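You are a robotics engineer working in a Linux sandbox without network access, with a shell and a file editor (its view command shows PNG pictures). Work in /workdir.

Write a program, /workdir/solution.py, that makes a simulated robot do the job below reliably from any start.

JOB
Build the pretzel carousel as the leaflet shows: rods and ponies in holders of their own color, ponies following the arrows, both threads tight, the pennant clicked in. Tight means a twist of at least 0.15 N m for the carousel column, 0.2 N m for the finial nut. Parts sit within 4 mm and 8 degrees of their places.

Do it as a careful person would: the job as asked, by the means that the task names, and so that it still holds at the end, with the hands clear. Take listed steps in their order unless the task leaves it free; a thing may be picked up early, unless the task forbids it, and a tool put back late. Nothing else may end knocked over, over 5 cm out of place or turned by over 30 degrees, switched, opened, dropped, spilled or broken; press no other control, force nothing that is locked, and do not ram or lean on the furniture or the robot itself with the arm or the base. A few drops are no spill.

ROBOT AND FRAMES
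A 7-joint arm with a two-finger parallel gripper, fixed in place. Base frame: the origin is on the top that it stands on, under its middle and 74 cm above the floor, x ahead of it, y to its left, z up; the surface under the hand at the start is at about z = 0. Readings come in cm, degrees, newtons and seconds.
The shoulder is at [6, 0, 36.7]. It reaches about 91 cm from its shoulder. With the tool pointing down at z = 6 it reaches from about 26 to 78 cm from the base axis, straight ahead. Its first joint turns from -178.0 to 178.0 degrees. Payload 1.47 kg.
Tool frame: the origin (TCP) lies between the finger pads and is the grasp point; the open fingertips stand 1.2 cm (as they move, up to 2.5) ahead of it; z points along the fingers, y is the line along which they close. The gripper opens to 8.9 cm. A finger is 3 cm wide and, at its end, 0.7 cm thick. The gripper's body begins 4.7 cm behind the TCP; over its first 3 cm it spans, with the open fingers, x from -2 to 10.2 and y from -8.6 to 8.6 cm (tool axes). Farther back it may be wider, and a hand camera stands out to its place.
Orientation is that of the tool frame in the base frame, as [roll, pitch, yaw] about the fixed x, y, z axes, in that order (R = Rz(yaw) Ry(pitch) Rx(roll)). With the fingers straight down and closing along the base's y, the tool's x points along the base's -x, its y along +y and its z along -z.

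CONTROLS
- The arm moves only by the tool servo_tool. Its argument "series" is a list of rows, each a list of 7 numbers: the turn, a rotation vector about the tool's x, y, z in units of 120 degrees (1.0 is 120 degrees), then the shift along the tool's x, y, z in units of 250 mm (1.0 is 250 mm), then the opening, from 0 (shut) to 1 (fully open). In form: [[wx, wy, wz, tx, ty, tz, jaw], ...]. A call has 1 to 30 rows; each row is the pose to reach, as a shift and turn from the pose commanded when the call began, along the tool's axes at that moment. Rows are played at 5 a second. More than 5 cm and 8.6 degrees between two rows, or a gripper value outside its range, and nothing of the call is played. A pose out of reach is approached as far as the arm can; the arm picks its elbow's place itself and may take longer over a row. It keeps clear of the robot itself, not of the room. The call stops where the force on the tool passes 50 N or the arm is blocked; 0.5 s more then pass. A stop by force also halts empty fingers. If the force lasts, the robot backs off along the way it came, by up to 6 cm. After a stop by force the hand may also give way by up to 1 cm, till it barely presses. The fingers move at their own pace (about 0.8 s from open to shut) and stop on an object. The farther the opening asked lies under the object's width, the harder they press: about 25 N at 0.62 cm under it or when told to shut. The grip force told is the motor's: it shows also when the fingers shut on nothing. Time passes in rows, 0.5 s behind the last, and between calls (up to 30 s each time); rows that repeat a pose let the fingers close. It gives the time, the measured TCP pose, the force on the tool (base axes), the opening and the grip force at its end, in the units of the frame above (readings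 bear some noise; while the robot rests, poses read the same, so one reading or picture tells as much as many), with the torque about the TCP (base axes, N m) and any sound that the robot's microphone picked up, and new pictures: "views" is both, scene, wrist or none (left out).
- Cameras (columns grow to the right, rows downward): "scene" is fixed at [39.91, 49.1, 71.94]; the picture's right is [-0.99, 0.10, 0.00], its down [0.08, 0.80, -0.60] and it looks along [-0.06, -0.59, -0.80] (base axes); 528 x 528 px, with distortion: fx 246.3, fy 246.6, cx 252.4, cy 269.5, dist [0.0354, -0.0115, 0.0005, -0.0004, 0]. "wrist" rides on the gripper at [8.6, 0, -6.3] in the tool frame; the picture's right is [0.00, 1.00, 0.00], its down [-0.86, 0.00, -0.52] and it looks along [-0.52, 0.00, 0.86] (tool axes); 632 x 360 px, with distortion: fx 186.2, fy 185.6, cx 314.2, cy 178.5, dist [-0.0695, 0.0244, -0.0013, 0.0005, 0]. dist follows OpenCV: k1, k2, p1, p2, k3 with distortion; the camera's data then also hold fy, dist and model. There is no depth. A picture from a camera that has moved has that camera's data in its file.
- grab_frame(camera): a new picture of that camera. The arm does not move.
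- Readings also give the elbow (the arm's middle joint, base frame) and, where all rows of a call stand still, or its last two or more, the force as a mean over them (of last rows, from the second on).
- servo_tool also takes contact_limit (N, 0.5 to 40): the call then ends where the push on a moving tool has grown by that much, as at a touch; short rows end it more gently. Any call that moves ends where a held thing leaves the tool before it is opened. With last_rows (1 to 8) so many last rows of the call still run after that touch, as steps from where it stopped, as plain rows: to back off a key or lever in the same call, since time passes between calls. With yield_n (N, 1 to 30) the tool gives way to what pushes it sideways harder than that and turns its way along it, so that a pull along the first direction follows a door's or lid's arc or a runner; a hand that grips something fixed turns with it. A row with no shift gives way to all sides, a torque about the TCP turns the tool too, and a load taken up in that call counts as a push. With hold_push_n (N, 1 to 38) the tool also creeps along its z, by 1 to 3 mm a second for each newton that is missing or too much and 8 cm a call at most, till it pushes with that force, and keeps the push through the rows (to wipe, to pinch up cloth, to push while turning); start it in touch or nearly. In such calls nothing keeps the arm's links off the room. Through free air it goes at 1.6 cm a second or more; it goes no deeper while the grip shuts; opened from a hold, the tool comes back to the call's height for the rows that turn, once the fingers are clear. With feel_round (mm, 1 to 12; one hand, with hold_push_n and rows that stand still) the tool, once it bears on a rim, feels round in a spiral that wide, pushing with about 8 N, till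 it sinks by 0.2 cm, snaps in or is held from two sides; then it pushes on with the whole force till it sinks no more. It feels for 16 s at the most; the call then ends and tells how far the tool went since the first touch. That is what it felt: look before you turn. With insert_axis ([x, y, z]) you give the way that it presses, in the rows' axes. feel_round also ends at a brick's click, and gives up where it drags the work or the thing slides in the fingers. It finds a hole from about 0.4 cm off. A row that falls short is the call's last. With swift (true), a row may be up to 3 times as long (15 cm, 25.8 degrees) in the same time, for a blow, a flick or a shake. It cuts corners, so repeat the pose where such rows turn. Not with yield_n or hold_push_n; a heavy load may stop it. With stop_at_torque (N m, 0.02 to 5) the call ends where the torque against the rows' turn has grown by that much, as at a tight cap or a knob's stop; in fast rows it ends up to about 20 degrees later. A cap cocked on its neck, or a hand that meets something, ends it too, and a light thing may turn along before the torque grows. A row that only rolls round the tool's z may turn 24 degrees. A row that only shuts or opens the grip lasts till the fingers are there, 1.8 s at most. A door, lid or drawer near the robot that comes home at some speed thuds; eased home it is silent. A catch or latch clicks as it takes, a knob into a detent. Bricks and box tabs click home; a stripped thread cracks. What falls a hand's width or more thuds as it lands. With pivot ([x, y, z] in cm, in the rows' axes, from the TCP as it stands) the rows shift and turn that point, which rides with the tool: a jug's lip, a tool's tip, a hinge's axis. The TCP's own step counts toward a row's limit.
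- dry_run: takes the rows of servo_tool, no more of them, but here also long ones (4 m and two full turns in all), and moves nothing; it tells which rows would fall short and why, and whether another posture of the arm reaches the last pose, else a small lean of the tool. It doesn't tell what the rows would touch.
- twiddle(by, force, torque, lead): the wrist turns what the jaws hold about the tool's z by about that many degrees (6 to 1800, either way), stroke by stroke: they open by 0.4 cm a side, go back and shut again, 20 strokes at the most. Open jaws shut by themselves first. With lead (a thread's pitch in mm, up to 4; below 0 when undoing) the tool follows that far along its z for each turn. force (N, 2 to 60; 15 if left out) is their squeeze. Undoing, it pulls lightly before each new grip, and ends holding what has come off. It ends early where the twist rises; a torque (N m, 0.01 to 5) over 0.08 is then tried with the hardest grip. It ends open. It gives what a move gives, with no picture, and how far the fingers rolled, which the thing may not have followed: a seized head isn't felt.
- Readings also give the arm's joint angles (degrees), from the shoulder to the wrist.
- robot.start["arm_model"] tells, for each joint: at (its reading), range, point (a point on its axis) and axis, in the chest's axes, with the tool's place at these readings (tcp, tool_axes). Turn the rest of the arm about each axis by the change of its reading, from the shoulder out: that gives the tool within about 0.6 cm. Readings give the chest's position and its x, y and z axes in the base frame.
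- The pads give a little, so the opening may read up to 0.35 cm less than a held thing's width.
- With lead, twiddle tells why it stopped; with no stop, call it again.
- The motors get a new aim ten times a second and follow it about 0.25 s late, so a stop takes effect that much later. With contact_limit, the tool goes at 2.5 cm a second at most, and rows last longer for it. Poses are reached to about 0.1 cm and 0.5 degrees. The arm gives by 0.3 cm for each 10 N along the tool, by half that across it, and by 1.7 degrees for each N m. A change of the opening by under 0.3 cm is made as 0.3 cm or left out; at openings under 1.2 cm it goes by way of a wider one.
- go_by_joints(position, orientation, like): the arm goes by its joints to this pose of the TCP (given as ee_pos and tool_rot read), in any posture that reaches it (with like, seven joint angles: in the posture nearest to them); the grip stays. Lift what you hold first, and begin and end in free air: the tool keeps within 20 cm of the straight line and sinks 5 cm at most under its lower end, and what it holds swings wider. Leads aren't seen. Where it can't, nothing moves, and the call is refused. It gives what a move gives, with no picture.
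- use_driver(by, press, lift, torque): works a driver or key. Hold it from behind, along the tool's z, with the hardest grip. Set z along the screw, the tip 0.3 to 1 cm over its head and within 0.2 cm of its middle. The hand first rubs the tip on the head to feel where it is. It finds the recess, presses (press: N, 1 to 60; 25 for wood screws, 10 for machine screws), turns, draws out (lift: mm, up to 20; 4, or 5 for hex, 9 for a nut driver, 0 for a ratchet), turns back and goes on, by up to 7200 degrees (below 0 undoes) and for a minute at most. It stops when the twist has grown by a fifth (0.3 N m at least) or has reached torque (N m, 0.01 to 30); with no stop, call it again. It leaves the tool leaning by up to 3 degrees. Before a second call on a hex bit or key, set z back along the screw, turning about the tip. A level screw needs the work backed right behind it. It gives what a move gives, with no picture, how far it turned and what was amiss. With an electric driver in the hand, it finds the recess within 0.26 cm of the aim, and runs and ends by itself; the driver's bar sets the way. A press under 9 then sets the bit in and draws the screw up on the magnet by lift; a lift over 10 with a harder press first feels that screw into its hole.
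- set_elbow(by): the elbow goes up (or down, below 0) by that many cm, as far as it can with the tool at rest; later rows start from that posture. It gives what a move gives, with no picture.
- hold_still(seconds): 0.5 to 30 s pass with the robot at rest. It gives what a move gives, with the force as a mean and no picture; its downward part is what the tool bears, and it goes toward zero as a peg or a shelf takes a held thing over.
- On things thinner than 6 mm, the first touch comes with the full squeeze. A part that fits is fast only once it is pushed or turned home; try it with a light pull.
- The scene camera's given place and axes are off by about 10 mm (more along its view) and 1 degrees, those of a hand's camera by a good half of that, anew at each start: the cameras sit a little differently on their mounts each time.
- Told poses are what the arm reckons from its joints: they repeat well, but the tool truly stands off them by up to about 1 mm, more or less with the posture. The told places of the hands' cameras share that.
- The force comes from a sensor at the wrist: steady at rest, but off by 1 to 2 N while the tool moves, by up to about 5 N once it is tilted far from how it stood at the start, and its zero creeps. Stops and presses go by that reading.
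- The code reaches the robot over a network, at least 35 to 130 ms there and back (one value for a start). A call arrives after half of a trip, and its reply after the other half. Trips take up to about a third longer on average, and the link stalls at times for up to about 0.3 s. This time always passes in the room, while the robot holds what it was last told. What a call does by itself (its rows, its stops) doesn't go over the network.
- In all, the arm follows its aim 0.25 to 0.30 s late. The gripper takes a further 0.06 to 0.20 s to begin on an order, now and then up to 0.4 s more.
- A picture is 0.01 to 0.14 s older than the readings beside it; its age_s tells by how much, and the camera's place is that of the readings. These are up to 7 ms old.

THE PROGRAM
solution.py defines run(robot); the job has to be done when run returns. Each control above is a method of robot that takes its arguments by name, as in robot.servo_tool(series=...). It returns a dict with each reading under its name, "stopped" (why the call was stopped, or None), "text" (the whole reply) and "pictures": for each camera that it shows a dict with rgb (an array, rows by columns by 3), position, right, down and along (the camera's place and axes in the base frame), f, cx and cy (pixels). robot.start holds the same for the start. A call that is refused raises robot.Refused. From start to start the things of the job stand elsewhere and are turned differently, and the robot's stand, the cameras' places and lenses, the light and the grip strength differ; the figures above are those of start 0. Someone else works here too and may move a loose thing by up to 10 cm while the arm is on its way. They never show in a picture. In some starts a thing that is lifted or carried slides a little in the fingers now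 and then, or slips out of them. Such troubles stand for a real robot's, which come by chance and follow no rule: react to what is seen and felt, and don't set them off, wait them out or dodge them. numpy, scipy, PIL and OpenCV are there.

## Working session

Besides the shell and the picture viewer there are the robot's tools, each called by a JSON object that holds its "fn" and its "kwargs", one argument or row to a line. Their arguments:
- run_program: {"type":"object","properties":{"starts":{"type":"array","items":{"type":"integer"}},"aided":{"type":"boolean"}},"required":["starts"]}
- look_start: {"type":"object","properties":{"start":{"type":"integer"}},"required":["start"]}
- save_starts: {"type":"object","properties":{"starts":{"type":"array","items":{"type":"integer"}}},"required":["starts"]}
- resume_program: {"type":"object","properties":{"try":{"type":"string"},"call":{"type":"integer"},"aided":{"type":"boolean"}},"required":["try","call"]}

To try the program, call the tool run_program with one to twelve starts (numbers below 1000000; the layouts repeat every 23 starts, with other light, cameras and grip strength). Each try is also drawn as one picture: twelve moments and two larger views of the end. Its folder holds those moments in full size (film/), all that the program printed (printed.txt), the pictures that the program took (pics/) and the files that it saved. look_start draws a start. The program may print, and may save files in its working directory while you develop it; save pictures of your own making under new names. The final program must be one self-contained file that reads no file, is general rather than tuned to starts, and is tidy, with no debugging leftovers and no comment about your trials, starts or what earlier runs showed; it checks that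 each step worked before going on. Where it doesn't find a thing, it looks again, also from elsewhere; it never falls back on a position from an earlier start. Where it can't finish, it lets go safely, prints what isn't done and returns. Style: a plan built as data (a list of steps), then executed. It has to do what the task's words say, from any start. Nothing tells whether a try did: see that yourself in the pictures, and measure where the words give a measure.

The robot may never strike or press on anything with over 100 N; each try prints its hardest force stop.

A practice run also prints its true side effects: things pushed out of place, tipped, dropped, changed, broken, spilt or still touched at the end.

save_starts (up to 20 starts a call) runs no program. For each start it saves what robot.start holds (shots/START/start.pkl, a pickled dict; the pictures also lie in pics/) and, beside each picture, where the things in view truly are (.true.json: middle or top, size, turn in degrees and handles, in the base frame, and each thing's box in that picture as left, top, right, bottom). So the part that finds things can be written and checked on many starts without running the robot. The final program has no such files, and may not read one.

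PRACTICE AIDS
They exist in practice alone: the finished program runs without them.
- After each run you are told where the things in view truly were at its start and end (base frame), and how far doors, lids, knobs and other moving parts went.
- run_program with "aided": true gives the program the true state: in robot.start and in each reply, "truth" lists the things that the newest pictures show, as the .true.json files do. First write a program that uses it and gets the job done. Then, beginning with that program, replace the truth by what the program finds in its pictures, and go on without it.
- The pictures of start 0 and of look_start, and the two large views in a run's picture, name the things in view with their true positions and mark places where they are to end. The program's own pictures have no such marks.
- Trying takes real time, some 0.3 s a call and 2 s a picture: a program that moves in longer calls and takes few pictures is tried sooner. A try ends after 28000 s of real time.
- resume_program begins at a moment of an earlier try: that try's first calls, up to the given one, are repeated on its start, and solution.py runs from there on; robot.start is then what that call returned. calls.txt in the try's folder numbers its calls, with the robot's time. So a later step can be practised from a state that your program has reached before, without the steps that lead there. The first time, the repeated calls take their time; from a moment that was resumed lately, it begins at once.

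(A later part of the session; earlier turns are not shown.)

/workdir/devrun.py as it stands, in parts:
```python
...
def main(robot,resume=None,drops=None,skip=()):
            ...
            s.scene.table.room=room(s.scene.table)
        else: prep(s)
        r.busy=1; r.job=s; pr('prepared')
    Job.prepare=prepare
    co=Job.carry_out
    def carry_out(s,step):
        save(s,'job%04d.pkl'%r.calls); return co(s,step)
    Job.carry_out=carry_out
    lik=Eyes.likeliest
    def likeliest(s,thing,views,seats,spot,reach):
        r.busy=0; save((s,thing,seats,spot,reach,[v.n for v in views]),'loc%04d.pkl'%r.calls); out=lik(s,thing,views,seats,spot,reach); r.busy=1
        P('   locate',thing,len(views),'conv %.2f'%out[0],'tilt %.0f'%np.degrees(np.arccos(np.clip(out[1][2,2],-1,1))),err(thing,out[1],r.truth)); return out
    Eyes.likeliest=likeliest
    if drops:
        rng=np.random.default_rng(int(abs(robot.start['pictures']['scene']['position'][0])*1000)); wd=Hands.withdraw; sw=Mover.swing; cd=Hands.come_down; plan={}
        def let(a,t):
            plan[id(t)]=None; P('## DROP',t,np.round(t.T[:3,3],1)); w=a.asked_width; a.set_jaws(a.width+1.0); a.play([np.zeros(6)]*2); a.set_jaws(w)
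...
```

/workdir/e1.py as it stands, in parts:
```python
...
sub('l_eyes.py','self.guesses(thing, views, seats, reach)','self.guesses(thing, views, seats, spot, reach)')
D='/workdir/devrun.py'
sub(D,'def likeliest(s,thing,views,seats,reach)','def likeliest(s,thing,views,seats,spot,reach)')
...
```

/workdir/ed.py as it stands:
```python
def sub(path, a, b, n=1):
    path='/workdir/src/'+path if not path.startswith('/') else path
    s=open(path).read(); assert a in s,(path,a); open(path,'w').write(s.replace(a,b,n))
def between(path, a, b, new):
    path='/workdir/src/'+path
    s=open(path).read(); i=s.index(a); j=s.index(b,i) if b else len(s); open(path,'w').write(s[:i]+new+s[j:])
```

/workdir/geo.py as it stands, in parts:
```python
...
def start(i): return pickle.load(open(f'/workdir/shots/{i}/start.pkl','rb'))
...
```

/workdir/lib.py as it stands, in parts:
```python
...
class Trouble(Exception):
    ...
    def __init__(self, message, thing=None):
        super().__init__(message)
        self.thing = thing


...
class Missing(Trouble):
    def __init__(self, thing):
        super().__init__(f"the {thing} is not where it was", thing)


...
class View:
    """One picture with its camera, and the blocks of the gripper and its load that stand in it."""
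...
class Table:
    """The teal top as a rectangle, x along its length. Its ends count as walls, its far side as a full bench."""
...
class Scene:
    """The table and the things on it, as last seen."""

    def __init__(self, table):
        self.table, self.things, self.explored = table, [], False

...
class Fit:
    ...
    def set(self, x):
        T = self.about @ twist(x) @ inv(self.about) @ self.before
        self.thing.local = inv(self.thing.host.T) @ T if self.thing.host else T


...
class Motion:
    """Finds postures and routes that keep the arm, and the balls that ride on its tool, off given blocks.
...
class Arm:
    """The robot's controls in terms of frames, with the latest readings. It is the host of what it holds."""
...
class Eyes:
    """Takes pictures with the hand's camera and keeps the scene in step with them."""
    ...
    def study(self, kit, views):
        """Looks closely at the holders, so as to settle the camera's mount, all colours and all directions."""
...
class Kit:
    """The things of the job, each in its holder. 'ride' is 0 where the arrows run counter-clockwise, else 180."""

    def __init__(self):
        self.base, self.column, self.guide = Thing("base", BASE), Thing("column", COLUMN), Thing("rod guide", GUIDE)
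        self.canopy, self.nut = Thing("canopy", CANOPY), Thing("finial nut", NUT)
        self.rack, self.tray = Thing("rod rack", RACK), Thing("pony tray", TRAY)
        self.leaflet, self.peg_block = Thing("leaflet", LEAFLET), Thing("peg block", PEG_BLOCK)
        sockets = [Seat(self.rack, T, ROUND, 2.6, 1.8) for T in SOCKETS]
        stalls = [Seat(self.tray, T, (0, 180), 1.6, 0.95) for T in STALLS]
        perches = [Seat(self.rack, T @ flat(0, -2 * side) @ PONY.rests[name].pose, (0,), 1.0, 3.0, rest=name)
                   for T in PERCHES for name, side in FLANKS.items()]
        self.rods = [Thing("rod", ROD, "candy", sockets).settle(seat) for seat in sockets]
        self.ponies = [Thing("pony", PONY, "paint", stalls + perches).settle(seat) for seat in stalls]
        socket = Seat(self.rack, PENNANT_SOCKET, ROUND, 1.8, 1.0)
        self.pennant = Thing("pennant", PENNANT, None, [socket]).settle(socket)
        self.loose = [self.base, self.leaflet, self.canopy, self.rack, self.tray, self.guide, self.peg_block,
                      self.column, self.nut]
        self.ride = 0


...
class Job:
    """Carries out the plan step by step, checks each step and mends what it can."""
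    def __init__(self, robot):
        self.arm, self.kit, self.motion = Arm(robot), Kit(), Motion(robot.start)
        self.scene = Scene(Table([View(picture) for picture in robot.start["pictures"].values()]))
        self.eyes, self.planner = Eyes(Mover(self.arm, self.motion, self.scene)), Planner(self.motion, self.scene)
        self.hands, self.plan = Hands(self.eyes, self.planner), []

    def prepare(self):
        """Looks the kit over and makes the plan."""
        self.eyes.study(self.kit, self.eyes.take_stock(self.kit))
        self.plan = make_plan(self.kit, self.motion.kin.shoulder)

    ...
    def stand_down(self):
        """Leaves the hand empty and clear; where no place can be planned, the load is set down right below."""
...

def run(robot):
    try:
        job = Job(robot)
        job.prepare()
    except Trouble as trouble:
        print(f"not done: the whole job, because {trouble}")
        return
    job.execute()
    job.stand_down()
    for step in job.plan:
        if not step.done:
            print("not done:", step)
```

```bash
cd /workdir && python3 - <<'E'
from ed import sub, between
sub('q_job.py','''        self.arm, self.kit, self.motion = Arm(robot), Kit(), Motion(robot.start)
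        self.scene = Scene(Table([View(picture) for picture in robot.start["pictures"].values()]))
''','''        self.arm, self.kit, self.motion, self.scene = Arm(robot), Kit(), Motion(robot.start), Scene()
''')
sub('q_job.py','''        self.eyes.study(self.kit, self.eyes''','''        self.scene.table = Table([View(picture) for picture in self.arm.reading["pictures"].values()])
        self.eyes.study(self.kit, self.eyes''')
sub('g_fit.py','''    def __init__(self, table):
        self.table, self.things, self.explored = table, [], False''','''    def __init__(self):
        self.table, self.things, self.explored = None, [], False''')
between('q_job.py','def run(robot):',None,'''def run(robot):
    job = Job(robot)
    try:
        job.prepare()
        job.execute()
    except Exception as error:
        print(f"given up: {error!r}")
    if not job.plan:
        print("not done: the whole job")
        return
    job.stand_down()
    for step in job.plan:
        if not step.done:
            print("not done:", step)
''')
sub('/workdir/devrun.py','''    lik=Eyes.likeliest''','''    ex=Job.execute
    def execute(s):
        try: ex(s)
        except Exception: P(traceback.format_exc()); raise
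    Job.execute=execute
    lik=Eyes.likeliest''')
E
sh mk.sh; awk 'length>130{print FILENAME": "FNR}' src/*.py; cat > t_unused.py <<'E'
import ast,re,collections
s=open('lib.py').read(); t=ast.parse(s)
c=collections.Counter(re.findall(r'[A-Za-z_]\w*',s))
N=set()
for n in ast.walk(t):
    if isinstance(n,(ast.FunctionDef,ast.ClassDef)): N.add(n.name)
    if isinstance(n,ast.Name) and isinstance(n.ctx,ast.Store): N.add(n.id)
    if isinstance(n,ast.Attribute) and isinstance(n.ctx,ast.Store): N.add(n.attr)
    if isinstance(n,ast.alias): N.add(n.asname or n.name)
print([n for n in N if c[n]<2])
for f in ast.walk(t):
    if isinstance(f,ast.FunctionDef):
        st={n.id for n in ast.walk(f) if isinstance(n,ast.Name) and isinstance(n.ctx,ast.Store)}|{a.arg for a in f.args.args}
        ld={n.id for n in ast.walk(f) if isinstance(n,ast.Name) and isinstance(n.ctx,ast.Load)}
        if st-ld-{'_','self'}: print(f.name,st-ld-{'_','self'})
E
python3 t_unused.py; cp lib.py solution.py; python3 -c "import solution"; rm -rf src_052; cp -r src src_052; cat t_end.py
```

```text
['__add__']
# t_end.py run starts... : the four look-over pictures of each try, cropped round the base
import sys,glob,json,re
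import numpy as np, cv2
from PIL import Image
from lib import View
run=sys.argv[1]; rows=[]
for a in sys.argv[2:]:
    st,x,y=a.split(','); B=np.array([float(x),float(y),6.0]); d='runs/%s_start%s'%(run,st); good=[]
    for f in sorted(glob.glob(d+'/pics/*_wrist.json'),key=lambda f:int(f.split('/')[-1].split('_')[0])):
        p=json.load(open(f)); r=B-p['position']; dist=np.linalg.norm(r)
        if abs(dist-28)<0.7 and r@p['along']/dist>0.9995: good.append((f,p))
    ims=[]
    for f,p in good[-4:][::2]:
        p['rgb']=np.array(Image.open(f[:-4]+'png').convert('RGB')); u,v=View(p).project(B[None]-[0,0,1.5])[0].astype(int)
        ims.append(cv2.resize(p['rgb'][v-75:v+75,u-75:u+75],(330,330),interpolation=cv2.INTER_CUBIC))
    while len(ims)<2: ims.append(np.zeros((330,330,3),np.uint8))
    im=np.concatenate(ims,1); cv2.putText(im,st,(4,20),0,0.7,(255,255,0),2); rows.append(im)
if len(rows)%2: rows.append(rows[0]*0)
Image.fromarray(np.concatenate([np.concatenate(rows[i:i+2],1) for i in range(0,len(rows),2)],0)).save('v/a.png')
```

{"fn": "run_program", "kwargs": {
  "starts": [1035,1036,1037,1038,1039,1040,1041,1042,1043,1044,1045,1046],
  "aided": false
}}

```text
start 1035: the program ran to its end; ended at 1401 s after 631 calls; force stops 0; side effects: none; picture: runs/052_start1035/film.png
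truly, at the start (base frame, cm): carousel base middle [22.5, -6.1, 2.1], turned 90.0 degrees; rod guide middle [32.3, 11.3, 1.0], turned -90.0 degrees; pink pretzel rod middle [18.5, -21.2, 7.4], turned 89.0 degrees; white pretzel rod middle [29.9, -21.4, 7.4], turned 89.0 degrees; pink pretzel rod middle [22.3, -21.3, 7.4], turned 89.0 degrees; white pretzel rod middle [33.7, -21.5, 7.4], turned 89.0 degrees; pink pretzel rod middle [26.1, -21.3, 7.4], turned 89.0 degrees; white pretzel rod middle [37.5, -21.5, 7.4], turned 89.0 degrees; blue pony middle [18.1, -31.3, 4.0], turned -118.0 degrees; yellow pony middle [23.4, -34.1, 4.0], turned -118.0 degrees; purple pony middle [28.7, -36.9, 4.0], turned -118.0 degrees; blue pony middle [14.0, -38.9, 4.0], turned -118.0 degrees; yellow pony middle [19.3, -41.7, 4.0], turned -118.0 degrees; purple pony middle [24.6, -44.5, 4.0], turned -118.0 degrees; striped canopy middle [48.8, 32.1, 2.9], turned 166.0 degrees; carousel column middle [13.6, 35.5, 1.1], turned -161.0 degrees
truly, at the end (base frame, cm): carousel base middle [1.1, -33.0, 2.1], turned 110.0 degrees; pink pretzel rod middle [4.9, -31.5, 8.8], turned 96.0 degrees; white pretzel rod middle [1.8, -29.0, 8.8], turned 110.0 degrees; pink pretzel rod middle [-2.0, -30.4, 8.8], turned 6.0 degrees; yellow pony middle [8.4, -34.2, 5.6], turned 80.0 degrees; purple pony middle [5.8, -27.3, 5.6], turned 140.0 degrees; striped canopy middle [1.2, -33.0, 15.9], turned -114.0 degrees; finial nut middle [1.1, -33.0, 20.2], turned -131.0 degrees; pennant middle [0.1, -31.6, 22.7], turned 127.0 degrees
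done: make room round the base
done: screw on the column
done: seat the rod guide
done: seat the white rod
done: seat the white rod
done: seat the white rod
done: seat the pink rod
done: seat the pink rod
done: seat the pink rod
done: seat the yellow pony
done: seat the purple pony
done: seat the purple pony
done: seat the blue pony
done: seat the yellow pony
done: seat the blue pony
done: look over the base
done: seat the canopy
done: screw on the finial nut
done: click in the pennant

start 1036: the program ran to its end; ended at 1690 s after 733 calls; force stops 0; side effects: none; picture: runs/052_start1036/film.png
truly, at the start (base frame, cm): carousel base middle [43.0, 6.9, 2.1], turned -141.0 degrees; rod guide middle [60.6, 15.7, 1.0], turned -141.0 degrees; pink pretzel rod middle [25.3, 1.3, 7.4], turned 40.0 degrees; white pretzel rod middle [32.6, -7.4, 7.4], turned 40.0 degrees; pink pretzel rod middle [27.7, -1.6, 7.4], turned 40.0 degrees; white pretzel rod middle [35.0, -10.4, 7.4], turned 40.0 degrees; pink pretzel rod middle [30.2, -4.5, 7.4], turned 40.0 degrees; white pretzel rod middle [37.4, -13.3, 7.4], turned 40.0 degrees; blue pony middle [26.7, -18.1, 4.0], turned -153.0 degrees; yellow pony middle [29.4, -23.5, 4.0], turned -153.0 degrees; purple pony middle [32.2, -28.8, 4.0], turned -153.0 degrees; blue pony middle [19.0, -22.0, 4.0], turned -153.0 degrees; yellow pony middle [21.8, -27.4, 4.0], turned -153.0 degrees; purple pony middle [24.5, -32.7, 4.0], turned -153.0 degrees; striped canopy middle [84.3, 20.9, 2.9], turned 115.0 degrees; carousel column middle [48.9, 32.4, 1.1], turned 15.0 degrees
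truly, at the end (base frame, cm): carousel base middle [43.3, 6.9, 2.1], turned -144.0 degrees; pink pretzel rod middle [40.9, 3.8, 8.8], turned -77.0 degrees; white pretzel rod middle [44.9, 3.1, 8.8], turned 14.0 degrees; white pretzel rod middle [39.5, 7.4, 8.8], turned 140.0 degrees; blue pony middle [37.3, 2.5, 5.6], turned -54.0 degrees; yellow pony middle [56.1, 22.0, 0.4], turned -110.0 degrees; purple pony middle [36.5, 9.9, 5.6], turned -114.0 degrees; yellow pony middle [44.0, -0.2, 5.6], turned 6.0 degrees; purple pony middle [50.0, 3.9, 5.6], turned 66.0 degrees; striped canopy middle [43.3, 7.0, 15.9], turned 159.0 degrees; carousel column middle [43.3, 6.9, 11.2], turned -86.0 degrees; finial nut middle [43.3, 6.9, 20.2], turned 157.0 degrees; pennant middle [43.1, 8.5, 22.7], turned 96.0 degrees
done: make room round the base
done: screw on the column
done: seat the rod guide
done: seat the white rod
done: seat the white rod
done: seat the white rod
done: seat the pink rod
done: seat the pink rod
done: seat the pink rod
done: seat the purple pony
done: seat the purple pony
seat the yellow pony: the yellow pony is not where it was
done: seat the yellow pony
done: seat the yellow pony
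done: seat the blue pony
done: seat the blue pony
done: look over the base
seat the purple pony: the purple pony doesn't sit right
done: seat the purple pony
done: seat the canopy
done: screw on the finial nut
done: click in the pennant

start 1037: the program ran to its end; ended at 1284 s after 548 calls; force stops 0; side effects: none; picture: runs/052_start1037/film.png
truly, at the start (base frame, cm): carousel base middle [25.0, 28.5, 2.1], turned 0.0 degrees; rod guide middle [6.9, 35.1, 1.0], turned 116.0 degrees; pink pretzel rod middle [41.4, 18.6, 7.4], turned -176.0 degrees; white pretzel rod middle [40.5, 30.0, 7.4], turned -176.0 degrees; pink pretzel rod middle [41.1, 22.4, 7.4], turned -176.0 degrees; white pretzel rod middle [40.2, 33.8, 7.4], turned -176.0 degrees; pink pretzel rod middle [40.8, 26.2, 7.4], turned -176.0 degrees; white pretzel rod middle [39.9, 37.6, 7.4], turned -176.0 degrees; blue pony middle [50.9, 27.3, 4.0], turned -9.0 degrees; yellow pony middle [51.8, 33.2, 4.0], turned -9.0 degrees; purple pony middle [52.7, 39.1, 4.0], turned -9.0 degrees; blue pony middle [59.4, 26.0, 4.0], turned -9.0 degrees; yellow pony middle [60.3, 31.9, 4.0], turned -9.0 degrees; purple pony middle [61.2, 37.9, 4.0], turned -9.0 degrees; striped canopy middle [-19.2, 39.5, 2.9], turned -39.0 degrees; carousel column middle [18.4, 40.5, 1.1], turned -2.0 degrees
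truly, at the end (base frame, cm): carousel base middle [53.9, -3.2, 2.1], turned -2.0 degrees; rod guide middle [53.9, -3.2, 11.4], turned 55.0 degrees; pink pretzel rod middle [57.4, -1.3, 8.8], turned 103.0 degrees; white pretzel rod middle [50.3, -5.0, 8.8], turned 103.0 degrees; pink pretzel rod middle [50.5, -1.0, 8.8], turned 178.0 degrees; white pretzel rod middle [54.1, 0.8, 8.8], turned 148.0 degrees; blue pony middle [46.5, -2.8, 5.6], turned -93.0 degrees; yellow pony middle [49.9, -9.4, 5.6], turned -32.0 degrees; purple pony middle [50.5, 3.4, 5.6], turned -153.0 degrees; blue pony middle [61.3, -3.5, 5.6], turned 87.0 degrees; yellow pony middle [57.9, 3.1, 5.6], turned 148.0 degrees; striped canopy middle [53.8, -3.2, 15.9], turned -29.0 degrees; carousel column middle [53.9, -3.2, 11.2], turned 161.0 degrees; finial nut middle [53.9, -3.2, 20.2], turned 161.0 degrees; pennant middle [53.1, -1.7, 22.7], turned 120.0 degrees
done: make room round the base
done: screw on the column
done: seat the rod guide
done: seat the white rod
done: seat the pink rod
done: seat the white rod
done: seat the pink rod
done: seat the pink rod
done: seat the white rod
done: seat the blue pony
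done: seat the yellow pony
done: seat the blue pony
done: seat the purple pony
done: seat the yellow pony
done: seat the purple pony
done: look over the base
done: seat the canopy
done: screw on the finial nut
done: click in the pennant

start 1038: the program ran to its end; ended at 1164 s after 492 calls; force stops 0; side effects: none; picture: runs/052_start1038/film.png
truly, at the start (base frame, cm): carousel base middle [18.7, -35.5, 2.1], turned 94.0 degrees; rod guide middle [17.3, -52.6, 1.0], turned 88.0 degrees; pink pretzel rod middle [34.5, -18.8, 7.4], turned -86.0 degrees; white pretzel rod middle [23.1, -19.7, 7.4], turned -86.0 degrees; pink pretzel rod middle [30.7, -19.1, 7.4], turned -86.0 degrees; white pretzel rod middle [19.3, -19.9, 7.4], turned -86.0 degrees; pink pretzel rod middle [26.9, -19.4, 7.4], turned -86.0 degrees; white pretzel rod middle [15.6, -20.2, 7.4], turned -86.0 degrees; blue pony middle [29.3, -1.7, 4.0], turned 99.0 degrees; yellow pony middle [23.4, -2.7, 4.0], turned 99.0 degrees; purple pony middle [17.5, -3.7, 4.0], turned 99.0 degrees; blue pony middle [27.9, 6.8, 4.0], turned 99.0 degrees; yellow pony middle [22.0, 5.8, 4.0], turned 99.0 degrees; purple pony middle [16.1, 4.8, 4.0], turned 99.0 degrees; striped canopy middle [29.1, -73.4, 2.9], turned -151.0 degrees; carousel column middle [33.7, -43.2, 1.1], turned -177.0 degrees
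truly, at the end (base frame, cm): carousel base middle [18.7, -35.5, 2.1], turned 94.0 degrees; purple pony middle [12.6, -39.6, 5.6], turned -57.0 degrees; blue pony middle [19.2, -42.9, 5.6], turned 3.0 degrees; striped canopy middle [18.8, -35.5, 15.9], turned -164.0 degrees; finial nut middle [18.7, -35.5, 20.2], turned -99.0 degrees; pennant middle [18.6, -33.9, 22.7], turned 95.0 degrees; leaflet middle [-4.8, -36.1, 13.3], turned 85.0 degrees
done: make room round the base
done: screw on the column
done: seat the rod guide
done: seat the pink rod
done: seat the pink rod
done: seat the pink rod
done: seat the white rod
done: seat the white rod
done: seat the white rod
done: seat the blue pony
done: seat the blue pony
done: seat the yellow pony
done: seat the yellow pony
done: seat the purple pony
done: seat the purple pony
done: look over the base
done: seat the canopy
done: screw on the finial nut
done: click in the pennant

start 1039: the program ran to its end; ended at 1643 s after 786 calls; force stops 0; side effects: none; picture: runs/052_start1039/film.png
truly, at the start (base frame, cm): carousel base middle [35.2, -26.1, 2.1], turned 180.0 degrees; rod guide middle [56.5, -33.5, 1.0], turned -167.0 degrees; pink pretzel rod middle [18.9, -21.5, 7.4], turned 4.0 degrees; white pretzel rod middle [19.7, -32.9, 7.4], turned 4.0 degrees; pink pretzel rod middle [19.1, -25.3, 7.4], turned 4.0 degrees; white pretzel rod middle [20.0, -36.7, 7.4], turned 4.0 degrees; pink pretzel rod middle [19.4, -29.1, 7.4], turned 4.0 degrees; white pretzel rod middle [20.2, -40.5, 7.4], turned 4.0 degrees; blue pony middle [9.3, -20.2, 4.0], turned 178.0 degrees; yellow pony middle [9.1, -26.2, 4.0], turned 178.0 degrees; purple pony middle [8.9, -32.2, 4.0], turned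 178.0 degrees; blue pony middle [0.7, -20.0, 4.0], turned 178.0 degrees; yellow pony middle [0.5, -26.0, 4.0], turned 178.0 degrees; purple pony middle [0.3, -32.0, 4.0], turned 178.0 degrees; striped canopy middle [79.6, -41.2, 2.9], turned -129.0 degrees; carousel column middle [74.1, -20.9, 1.1], turned -106.0 degrees
truly, at the end (base frame, cm): carousel base middle [35.2, -26.1, 2.1], turned 180.0 degrees; pink pretzel rod middle [31.7, -28.1, 8.8], turned -60.0 degrees; blue pony middle [27.9, -26.0, 5.6], turned -91.0 degrees; yellow pony middle [31.4, -32.5, 5.6], turned -31.0 degrees; purple pony middle [38.9, -32.6, 5.6], turned 29.0 degrees; striped canopy middle [35.3, -26.1, 15.9], turned -115.0 degrees; finial nut middle [35.2, -26.1, 20.2], turned 9.0 degrees; pennant middle [36.9, -26.2, 22.7], turned -2.0 degrees
done: make room round the base
done: screw on the column
seat the rod guide: the rod guide is not where it was
done: seat the rod guide
done: seat the white rod
done: seat the white rod
done: seat the white rod
done: seat the pink rod
done: seat the pink rod
done: seat the pink rod
done: seat the purple pony
done: seat the purple pony
done: seat the yellow pony
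seat the yellow pony: the yellow pony doesn't go in
done: seat the yellow pony
done: seat the blue pony
done: seat the blue pony
done: look over the base
seat the canopy: the canopy is not where it was
seat the canopy: the canopy is not where it was
done: seat the canopy
done: screw on the finial nut
done: click in the pennant

start 1040: the program ran to its end; ended at 1338 s after 630 calls; force stops 0; side effects: none; picture: runs/052_start1040/film.png
truly, at the start (base frame, cm): carousel base middle [31.0, 34.9, 2.1], turned -82.0 degrees; rod guide middle [31.9, 55.8, 1.0], turned -103.0 degrees; pink pretzel rod middle [21.3, 16.5, 7.4], turned 95.0 degrees; white pretzel rod middle [32.7, 17.5, 7.4], turned 95.0 degrees; pink pretzel rod middle [25.1, 16.8, 7.4], turned 95.0 degrees; white pretzel rod middle [36.5, 17.8, 7.4], turned 95.0 degrees; pink pretzel rod middle [28.9, 17.2, 7.4], turned 95.0 degrees; white pretzel rod middle [40.3, 18.1, 7.4], turned 95.0 degrees; blue pony middle [25.3, 4.6, 4.0], turned -101.0 degrees; yellow pony middle [31.2, 3.5, 4.0], turned -101.0 degrees; purple pony middle [37.1, 2.3, 4.0], turned -101.0 degrees; blue pony middle [23.7, -3.8, 4.0], turned -101.0 degrees; yellow pony middle [29.6, -5.0, 4.0], turned -101.0 degrees; purple pony middle [35.4, -6.1, 4.0], turned -101.0 degrees; striped canopy middle [35.6, 76.8, 2.9], turned -144.0 degrees; carousel column middle [13.1, 37.9, 1.1], turned 40.0 degrees
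truly, at the end (base frame, cm): carousel base middle [31.0, 34.9, 2.1], turned -82.0 degrees; blue pony middle [30.0, 42.2, 5.6], turned -172.0 degrees; purple pony middle [36.9, 39.4, 5.6], turned 129.0 degrees; striped canopy middle [31.1, 34.9, 15.9], turned -131.0 degrees; finial nut middle [31.0, 34.9, 20.2], turned -102.0 degrees; pennant middle [29.5, 35.6, 22.7], turned 155.0 degrees; leaflet middle [54.7, 30.6, 13.3], turned -88.0 degrees
done: make room round the base
done: screw on the column
done: seat the rod guide
done: seat the white rod
done: seat the white rod
done: seat the white rod
done: seat the pink rod
done: seat the pink rod
done: seat the pink rod
done: seat the purple pony
done: seat the purple pony
done: seat the yellow pony
done: seat the yellow pony
done: seat the blue pony
done: seat the blue pony
done: look over the base
done: seat the purple pony
done: seat the canopy
done: screw on the finial nut
done: click in the pennant

start 1041: the program ran to its end; ended at 1317 s after 570 calls; force stops 0; side effects: none; picture: runs/052_start1041/film.png
truly, at the start (base frame, cm): carousel base middle [26.4, -17.1, 2.1], turned 179.0 degrees; rod guide middle [32.5, 6.6, 1.0], turned -67.0 degrees; pink pretzel rod middle [23.5, -34.7, 7.4], turned 90.0 degrees; white pretzel rod middle [34.9, -34.6, 7.4], turned 90.0 degrees; pink pretzel rod middle [27.3, -34.7, 7.4], turned 90.0 degrees; white pretzel rod middle [38.7, -34.6, 7.4], turned 90.0 degrees; pink pretzel rod middle [31.1, -34.6, 7.4], turned 90.0 degrees; white pretzel rod middle [42.5, -34.6, 7.4], turned 90.0 degrees; blue pony middle [26.3, -42.8, 4.0], turned -97.0 degrees; yellow pony middle [32.2, -43.5, 4.0], turned -97.0 degrees; purple pony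 middle [38.2, -44.3, 4.0], turned -97.0 degrees; blue pony middle [25.2, -51.3, 4.0], turned -97.0 degrees; yellow pony middle [31.1, -52.1, 4.0], turned -97.0 degrees; purple pony middle [37.1, -52.8, 4.0], turned -97.0 degrees; striped canopy middle [38.9, 27.8, 2.9], turned 102.0 degrees; carousel column middle [8.4, -22.1, 1.1], turned 97.0 degrees
truly, at the end (base frame, cm): carousel base middle [4.1, -48.0, 2.1], turned 178.0 degrees; blue pony middle [11.5, -48.2, 5.6], turned 88.0 degrees; yellow pony middle [7.9, -41.7, 5.6], turned 148.0 degrees; purple pony middle [7.6, -54.5, 5.6], turned 28.0 degrees; striped canopy middle [4.1, -48.0, 15.9], turned -171.0 degrees; finial nut middle [4.1, -48.0, 20.2], turned 97.0 degrees; pennant middle [2.9, -46.8, 22.7], turned 135.0 degrees
done: make room round the base
done: screw on the column
done: seat the rod guide
done: seat the white rod
done: seat the pink rod
done: seat the white rod
done: seat the pink rod
done: seat the white rod
done: seat the pink rod
done: seat the blue pony
done: seat the yellow pony
done: seat the blue pony
done: seat the purple pony
done: seat the yellow pony
done: seat the purple pony
done: look over the base
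done: seat the canopy
done: screw on the finial nut
done: click in the pennant

start 1042: the program ran to its end; ended at 1265 s after 551 calls; force stops 0; side effects: none; picture: runs/052_start1042/film.png
truly, at the start (base frame, cm): carousel base middle [16.8, -34.4, 2.1], turned 7.0 degrees; rod guide middle [42.3, -56.3, 1.0], turned -80.0 degrees; pink pretzel rod middle [28.9, -18.4, 7.4], turned -92.0 degrees; white pretzel rod middle [17.5, -18.0, 7.4], turned -92.0 degrees; pink pretzel rod middle [25.1, -18.2, 7.4], turned -92.0 degrees; white pretzel rod middle [13.7, -17.9, 7.4], turned -92.0 degrees; pink pretzel rod middle [21.3, -18.1, 7.4], turned -92.0 degrees; white pretzel rod middle [9.9, -17.7, 7.4], turned -92.0 degrees; blue pony middle [30.9, -5.7, 4.0], turned 63.0 degrees; yellow pony middle [25.6, -3.1, 4.0], turned 63.0 degrees; purple pony middle [20.2, -0.4, 4.0], turned 63.0 degrees; blue pony middle [34.8, 1.9, 4.0], turned 63.0 degrees; yellow pony middle [29.4, 4.6, 4.0], turned 63.0 degrees; purple pony middle [24.1, 7.3, 4.0], turned 63.0 degrees; striped canopy middle [2.6, -74.1, 2.9], turned 168.0 degrees; carousel column middle [41.6, -33.3, 1.1], turned -7.0 degrees
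truly, at the end (base frame, cm): carousel base middle [16.7, -34.3, 2.1], turned 7.0 degrees; striped canopy middle [16.7, -34.4, 15.9], turned -173.0 degrees; finial nut middle [16.7, -34.3, 20.2], turned -78.0 degrees; pennant middle [15.7, -33.0, 22.7], turned 128.0 degrees; leaflet middle [-5.9, -36.3, 13.3], turned 88.0 degrees
done: make room round the base
done: screw on the column
done: seat the rod guide
done: seat the pink rod
done: seat the pink rod
done: seat the pink rod
done: seat the white rod
done: seat the white rod
done: seat the white rod
done: seat the blue pony
done: seat the blue pony
done: seat the yellow pony
done: seat the yellow pony
done: seat the purple pony
done: seat the purple pony
done: look over the base
done: seat the canopy
done: screw on the finial nut
click in the pennant: the pennant is not where it was
click in the pennant: things don't stand as planned
done: click in the pennant

start 1043: the program ran to its end; ended at 1370 s after 624 calls; force stops 0; side effects: none; picture: runs/052_start1043/film.png
truly, at the start (base frame, cm): carousel base middle [40.6, 23.7, 2.1], turned 2.0 degrees; rod guide middle [20.6, 27.4, 1.0], turned -7.0 degrees; pink pretzel rod middle [58.8, 12.0, 7.4], turned -178.0 degrees; white pretzel rod middle [58.3, 23.4, 7.4], turned -178.0 degrees; pink pretzel rod middle [58.6, 15.8, 7.4], turned -178.0 degrees; white pretzel rod middle [58.2, 27.2, 7.4], turned -178.0 degrees; pink pretzel rod middle [58.5, 19.6, 7.4], turned -178.0 degrees; white pretzel rod middle [58.1, 31.0, 7.4], turned -178.0 degrees; blue pony middle [69.5, 20.4, 4.0], turned 12.0 degrees; yellow pony middle [68.3, 26.3, 4.0], turned 12.0 degrees; purple pony middle [67.1, 32.1, 4.0], turned 12.0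 degrees; blue pony middle [77.9, 22.1, 4.0], turned 12.0 degrees; yellow pony middle [76.7, 28.0, 4.0], turned 12.0 degrees; purple pony middle [75.5, 33.9, 4.0], turned 12.0 degrees; striped canopy middle [-3.0, 30.9, 2.9], turned 59.0 degrees; carousel column middle [35.8, 4.2, 1.1], turned -31.0 degrees
truly, at the end (base frame, cm): carousel base middle [40.6, 23.7, 2.1], turned 2.0 degrees; purple pony middle [36.7, 30.0, 5.6], turned -150.0 degrees; blue pony middle [33.2, 23.5, 5.6], turned -90.0 degrees; striped canopy middle [40.5, 23.7, 15.9], turned 54.0 degrees; finial nut middle [40.6, 23.7, 20.2], turned 164.0 degrees; pennant middle [42.2, 23.8, 22.7], turned 3.0 degrees
done: make room round the base
done: screw on the column
done: seat the rod guide
done: seat the pink rod
done: seat the pink rod
done: seat the pink rod
done: seat the white rod
done: seat the white rod
done: seat the white rod
done: seat the blue pony
done: seat the yellow pony
done: seat the purple pony
done: seat the blue pony
seat the yellow pony: things don't stand as planned
seat the yellow pony: things don't stand as planned
done: seat the yellow pony
done: seat the purple pony
done: look over the base
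done: seat the canopy
done: screw on the finial nut
done: click in the pennant

start 1044: the program ran to its end; ended at 1186 s after 511 calls; force stops 0; side effects: none; picture: runs/052_start1044/film.png
truly, at the start (base frame, cm): carousel base middle [34.1, -28.9, 2.1], turned -172.0 degrees; rod guide middle [53.3, -36.8, 1.0], turned 161.0 degrees; pink pretzel rod middle [17.8, -19.0, 7.4], turned 5.0 degrees; white pretzel rod middle [18.7, -30.4, 7.4], turned 5.0 degrees; pink pretzel rod middle [18.1, -22.8, 7.4], turned 5.0 degrees; white pretzel rod middle [19.0, -34.2, 7.4], turned 5.0 degrees; pink pretzel rod middle [18.4, -26.6, 7.4], turned 5.0 degrees; white pretzel rod middle [19.3, -38.0, 7.4], turned 5.0 degrees; blue pony middle [9.6, -37.4, 4.0], turned -179.0 degrees; yellow pony middle [9.7, -43.4, 4.0], turned -179.0 degrees; purple pony middle [9.8, -49.4, 4.0], turned -179.0 degrees; blue pony middle [1.0, -37.6, 4.0], turned -179.0 degrees; yellow pony middle [1.1, -43.6, 4.0], turned -179.0 degrees; purple pony middle [1.2, -49.6, 4.0], turned -179.0 degrees; striped canopy middle [74.8, -31.8, 2.9], turned 129.0 degrees; carousel column middle [33.4, -16.8, 1.1], turned -23.0 degrees
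truly, at the end (base frame, cm): carousel base middle [34.1, -28.9, 2.1], turned -172.0 degrees; white pretzel rod middle [34.6, -32.8, 8.8], turned 38.0 degrees; pink pretzel rod middle [30.9, -31.3, 8.8], turned -52.0 degrees; blue pony middle [26.7, -29.9, 5.6], turned -82.0 degrees; yellow pony middle [31.4, -35.7, 5.6], turned -22.0 degrees; purple pony middle [29.5, -23.0, 5.6], turned -142.0 degrees; purple pony middle [38.7, -34.7, 5.6], turned 37.0 degrees; striped canopy middle [34.1, -28.9, 15.9], turned 130.0 degrees; finial nut middle [34.1, -28.9, 20.2], turned 171.0 degrees; pennant middle [35.7, -28.6, 22.7], turned 7.0 degrees
done: make room round the base
done: screw on the column
done: seat the rod guide
done: seat the white rod
done: seat the white rod
done: seat the white rod
done: seat the pink rod
done: seat the pink rod
done: seat the pink rod
done: seat the yellow pony
done: seat the yellow pony
done: seat the purple pony
done: seat the purple pony
done: seat the blue pony
done: seat the blue pony
done: look over the base
done: seat the canopy
done: screw on the finial nut
done: click in the pennant

start 1045: the program ran to its end; ended at 1291 s after 584 calls; force stops 0; side effects: none; picture: runs/052_start1045/film.png
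truly, at the start (base frame, cm): carousel base middle [40.6, 25.6, 2.1], turned 102.0 degrees; rod guide middle [20.7, 25.9, 1.0], turned 85.0 degrees; pink pretzel rod middle [57.7, 11.5, 7.4], turned -175.0 degrees; white pretzel rod middle [56.7, 22.9, 7.4], turned -175.0 degrees; pink pretzel rod middle [57.3, 15.3, 7.4], turned -175.0 degrees; white pretzel rod middle [56.4, 26.6, 7.4], turned -175.0 degrees; pink pretzel rod middle [57.0, 19.1, 7.4], turned -175.0 degrees; white pretzel rod middle [56.0, 30.4, 7.4], turned -175.0 degrees; blue pony middle [69.7, 17.2, 4.0], turned 14.0 degrees; yellow pony middle [68.2, 23.1, 4.0], turned 14.0 degrees; purple pony middle [66.7, 28.9, 4.0], turned 14.0 degrees; blue pony middle [78.1, 19.4, 4.0], turned 14.0 degrees; yellow pony middle [76.6, 25.2, 4.0], turned 14.0 degrees; purple pony middle [75.1, 31.0, 4.0], turned 14.0 degrees; striped canopy middle [1.9, 35.7, 2.9], turned -87.0 degrees; carousel column middle [32.5, 8.3, 1.1], turned 84.0 degrees
truly, at the end (base frame, cm): carousel base middle [40.6, 25.6, 2.1], turned 102.0 degrees; blue pony middle [39.2, 32.8, 5.6], turned -169.0 degrees; purple pony middle [46.1, 30.5, 5.6], turned 132.0 degrees; striped canopy middle [40.6, 25.6, 15.9], turned -64.0 degrees; finial nut middle [40.6, 25.6, 20.2], turned -88.0 degrees; pennant middle [41.9, 26.7, 22.7], turned 41.0 degrees
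done: make room round the base
done: screw on the column
done: seat the rod guide
done: seat the pink rod
done: seat the pink rod
done: seat the pink rod
done: seat the white rod
done: seat the white rod
done: seat the white rod
done: seat the blue pony
done: seat the yellow pony
done: seat the purple pony
done: seat the blue pony
done: seat the yellow pony
done: seat the purple pony
done: look over the base
done: seat the canopy
done: screw on the finial nut
done: click in the pennant

start 1046: the program ran to its end; ended at 1237 s after 554 calls; force stops 0; side effects: none; picture: runs/052_start1046/film.png
truly, at the start (base frame, cm): carousel base middle [40.7, -6.8, 2.1], turned 36.0 degrees; rod guide middle [55.1, 6.8, 1.0], turned -149.0 degrees; pink pretzel rod middle [21.1, -9.7, 7.4], turned 40.0 degrees; white pretzel rod middle [28.4, -18.5, 7.4], turned 40.0 degrees; pink pretzel rod middle [23.5, -12.6, 7.4], turned 40.0 degrees; white pretzel rod middle [30.8, -21.4, 7.4], turned 40.0 degrees; pink pretzel rod middle [26.0, -15.6, 7.4], turned 40.0 degrees; white pretzel rod middle [33.3, -24.3, 7.4], turned 40.0 degrees; blue pony middle [5.4, -20.0, 4.0], turned -100.0 degrees; yellow pony middle [11.3, -21.0, 4.0], turned -100.0 degrees; purple pony middle [17.2, -22.0, 4.0], turned -100.0 degrees; blue pony middle [4.0, -28.4, 4.0], turned -100.0 degrees; yellow pony middle [9.9, -29.5, 4.0], turned -100.0 degrees; purple pony middle [15.8, -30.5, 4.0], turned -100.0 degrees; striped canopy middle [73.1, 22.0, 2.9], turned 5.0 degrees; carousel column middle [50.5, 28.3, 1.1], turned -100.0 degrees
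truly, at the end (base frame, cm): carousel base middle [40.7, -6.8, 2.1], turned 37.0 degrees; blue pony middle [46.6, -2.4, 5.6], turned 126.0 degrees; yellow pony middle [39.8, 0.6, 5.6], turned -174.0 degrees; purple pony middle [33.9, -3.8, 5.6], turned -114.0 degrees; striped canopy middle [40.7, -6.8, 15.9], turned 45.0 degrees; finial nut middle [40.7, -6.8, 20.2], turned 152.0 degrees; pennant middle [40.4, -5.1, 22.7], turned 99.0 degrees; leaflet middle [58.3, -21.0, 13.3], turned -134.0 degrees
done: make room round the base
done: screw on the column
done: seat the rod guide
done: seat the white rod
done: seat the white rod
done: seat the white rod
done: seat the pink rod
done: seat the pink rod
done: seat the pink rod
done: seat the purple pony
done: seat the yellow pony
done: seat the blue pony
done: seat the purple pony
done: seat the yellow pony
done: seat the blue pony
done: look over the base
done: seat the canopy
done: screw on the finial nut
done: click in the pennant
```

```bash
cd /workdir && ls runs/052_start1036/ && cat runs/052_start1036/printed.txt && wc -l runs/052_start1036/calls.txt && ls runs/052_start1036/pics | wc -l && cat src/q_job*
```

```text
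calls.txt
film
film.png
pics
printed.txt
solution.py
done: make room round the base
done: screw on the column
done: seat the rod guide
done: seat the white rod
done: seat the white rod
done: seat the white rod
done: seat the pink rod
done: seat the pink rod
done: seat the pink rod
done: seat the purple pony
done: seat the purple pony
seat the yellow pony: the yellow pony is not where it was
done: seat the yellow pony
done: seat the yellow pony
done: seat the blue pony
done: seat the blue pony
done: look over the base
seat the purple pony: the purple pony doesn't sit right
done: seat the purple pony
done: seat the canopy
done: screw on the finial nut
done: click in the pennant
725 runs/052_start1036/calls.txt
366
# ---------------------------------------------------------------- the job

THREAD_PITCH = 1.35
TRIES = 12

# For each thread: how far it goes down (cm), the twist at which spinning ends, the one asked for and the one aimed at.
Thread = collections.namedtuple("Thread", "travel snug tight firm")
THREADS = {COLUMN: Thread(0.5, 0.12, 0.15, 0.21), NUT: Thread(0.85, 0.25, 0.2, 0.25)}


class Job:
    """Carries out the plan step by step, checks each step and mends what it can."""

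    def __init__(self, robot):
        self.arm, self.kit, self.motion, self.scene = Arm(robot), Kit(), Motion(robot.start), Scene()
        self.eyes, self.planner = Eyes(Mover(self.arm, self.motion, self.scene)), Planner(self.motion, self.scene)
        self.hands, self.plan = Hands(self.eyes, self.planner), []

    def prepare(self):
        """Looks the kit over and makes the plan."""
        self.scene.table = Table([View(picture) for picture in self.arm.reading["pictures"].values()])
        self.eyes.study(self.kit, self.eyes.take_stock(self.kit))
        self.plan = make_plan(self.kit, self.motion.kin.shoulder)

    def find_again(self, thing):
        """Looks for a thing anew; its steps are then open again."""
        thing = thing.root() if thing.fast else thing
        steps = [step for step in self.plan if step.thing is thing]
        for step in steps:
            step.done = False
        self.eyes.locate(thing, [step.seat for step in steps])

    def confirm(self, thing, views=()):
        """Makes sure that a thing sits where it was put; where that isn't plain at a glance, it is looked for."""
        seat = thing.seat
        with in_thought([thing]):
            plain = self.eyes.sees(thing, views or [self.eyes.look()], LEANING, least=0.55)
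        if not plain:
            self.find_again(thing)
        if thing.seat is not seat:
            raise Trouble(f"the {thing} doesn't sit right")

    def enclose(self, thing, grips, to_turn=False):
        self.hands.set_aside()
        move = (self.planner.hold_to_turn if to_turn else self.planner.hold)(thing, grips, near=self.arm.joints)
        if not move:
            raise NoWay(f"the {thing} can't be reached")
        self.hands.enclose(thing, move.grip, move.stances[0])

    def make_room_round(self, base, _):
        """Shifts the bare base where the hand can't get all round it."""
        if base.guests:
            return
        if base.held:
            self.hands.set_aside()
        caution, self.motion.caution = self.motion.caution, 1.3 * self.motion.caution
        site = self.planner.better_site(base, [step for step in self.plan if step.seat])
        self.motion.caution = caution
        if site:
            self.hands.let_go(base, site, self.hands.bring(base, site))
            self.eyes.track(base, [self.eyes.look()])

    def seat(self, thing, seat):
        if thing.seat is not seat:
            self.hands.let_go(thing, seat, self.hands.bring(thing, seat))
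        self.confirm(thing)

    def look_over(self, base, _):
        """Makes sure from all sides that no rod or pony has been knocked."""
        sides = heading(base.T[:3, 3] - self.motion.kin.shoulder) + np.array([-135, -45, 45, 135])
        views = [view for side in sides for view in self.eyes.views_of(base.T[:3, 3] + 6 * UP, 28, side, 5)]
        self.eyes.track(base, views or [self.eyes.look()])
        for thing in self.kit.rods + self.kit.ponies:
            self.confirm(thing, views)

    def screw_on(self, thing, seat):
        thread, grips = THREADS[thing.shape], thing.shape.rests["upright"].grips
        if thing.seat is seat:
            self.enclose(thing, suited(grips, seat))
        else:
            thing.settle(seat, self.hands.bring(thing, seat))
        slid = self.hands.height_over(thing.T @ self.hands.grip.pose)
        if slid > 0.3:
            self.arm.set_jaws(self.hands.grip.opening)
            self.arm.slide(shifted(self.arm.T, -slid * UP), 0.2, contact_limit=TOUCH)
        start, roll = self.arm.T, self.arm.joints[6]
        if not any(self.arm.call("twiddle", by=1800, torque=thread.snug, lead=THREAD_PITCH)["stopped"] for _ in range(5)):
            raise Trouble(f"the thread of the {thing} doesn't take", thing)
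        drift = (self.arm.T - start)[:3, 3] * (1, 1, 0)
        seat.host.local, thing.local = shifted(seat.host.T, drift), shifted(seat.pose, -thread.travel * UP)
        self.hands.way_back, thing.fast = [p + drift for p in self.hands.way_back], True
        self.arm.set_jaws(self.hands.grip.opening)
        widest = max(grip.width for grip in grips)
        if self.hands.grip.width < widest:
            self.hands.withdraw()
            self.enclose(thing, [grip for grip in grips if grip.width == widest], to_turn=True)
        else:
            self.arm.roll(roll - self.arm.joints[6])
        felt = self.hands.wrench(thing, thread.firm)
        self.hands.withdraw()
        if felt < thread.tight + 0.01:
            raise Trouble(f"the {thing} took a twist of only {felt:.2f} N m")

    def click_in(self, thing, seat):
        def clicked():
            return self.arm.clicks > 0

        if thing.seat is not seat:
            self.arm.clicks = 0
            turn = self.hands.bring(thing, seat)
            self.hands.press(12, 0.6, clicked)
            self.hands.let_go(thing, seat, turn)
        if not clicked():
            self.enclose(thing, PENNANT_PUSHES)
            self.hands.press(38, 1.5, clicked)
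            self.hands.withdraw()
        thing.fast = clicked()
        if not thing.fast:
            self.confirm(thing)
            raise Trouble(f"the {thing} didn't click")

    def recover(self, trouble):
        """Gets the hand free and finds again what has gone astray."""
        lost = self.hands.back_out() or trouble.thing
        if lost and lost.host and not lost.held:
            carrier = lost.root()
            if carrier is not self.kit.base or not self.eyes.sees(carrier, [self.eyes.look()], NEARLY_KNOWN):
                self.find_again(carrier)
        if lost:
            self.find_again(lost)

    def carry_out(self, step):
        self.motion.caution = 0.5 if step.put_off else 1.0
        getattr(self, step.skill)(step.thing, step.seat)
        step.done, self.planner.failed = True, []
        print("done:", step)

    def next_step(self):
        """The step to try next; None when all are done, or when a stage can't be finished."""
        left = [step for step in self.plan if not step.done]
        ready = [step for step in left if step.stage == left[0].stage and step.tries < TRIES]
        return min(ready, key=lambda step: (not step.thing.held, step.put_off), default=None)

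    def execute(self):
        while step := self.next_step():
            try:
                self.carry_out(step)
            except Trouble as trouble:
                print(f"{step}: {trouble}")
                step.tries += 1
                step.put_off += isinstance(trouble, NoWay)
                try:
                    self.recover(trouble)
                except Trouble as further:
                    print(f"{step}: {further}")
                    step.tries += 1
                    step.put_off += 1

    def stand_down(self):
        """Leaves the hand empty and clear; where no place can be planned, the load is set down right below."""
        with contextlib.suppress(Trouble):
            if not self.hands.back_out():
                self.hands.set_aside()
        with contextlib.suppress(Trouble):
            if self.arm.guests and self.hands.holds():
                self.hands.way_back = [self.arm.T[:3, 3]]
                self.hands.release_below()
            self.hands.withdraw()
            self.hands.mover.retreat()


def run(robot):
    job = Job(robot)
    try:
        job.prepare()
        job.execute()
    except Exception as error:
        print(f"given up: {error!r}")
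    if not job.plan:
        print("not done: the whole job")
        return
    job.stand_down()
    for step in job.plan:
        if not step.done:
            print("not done:", step)
```

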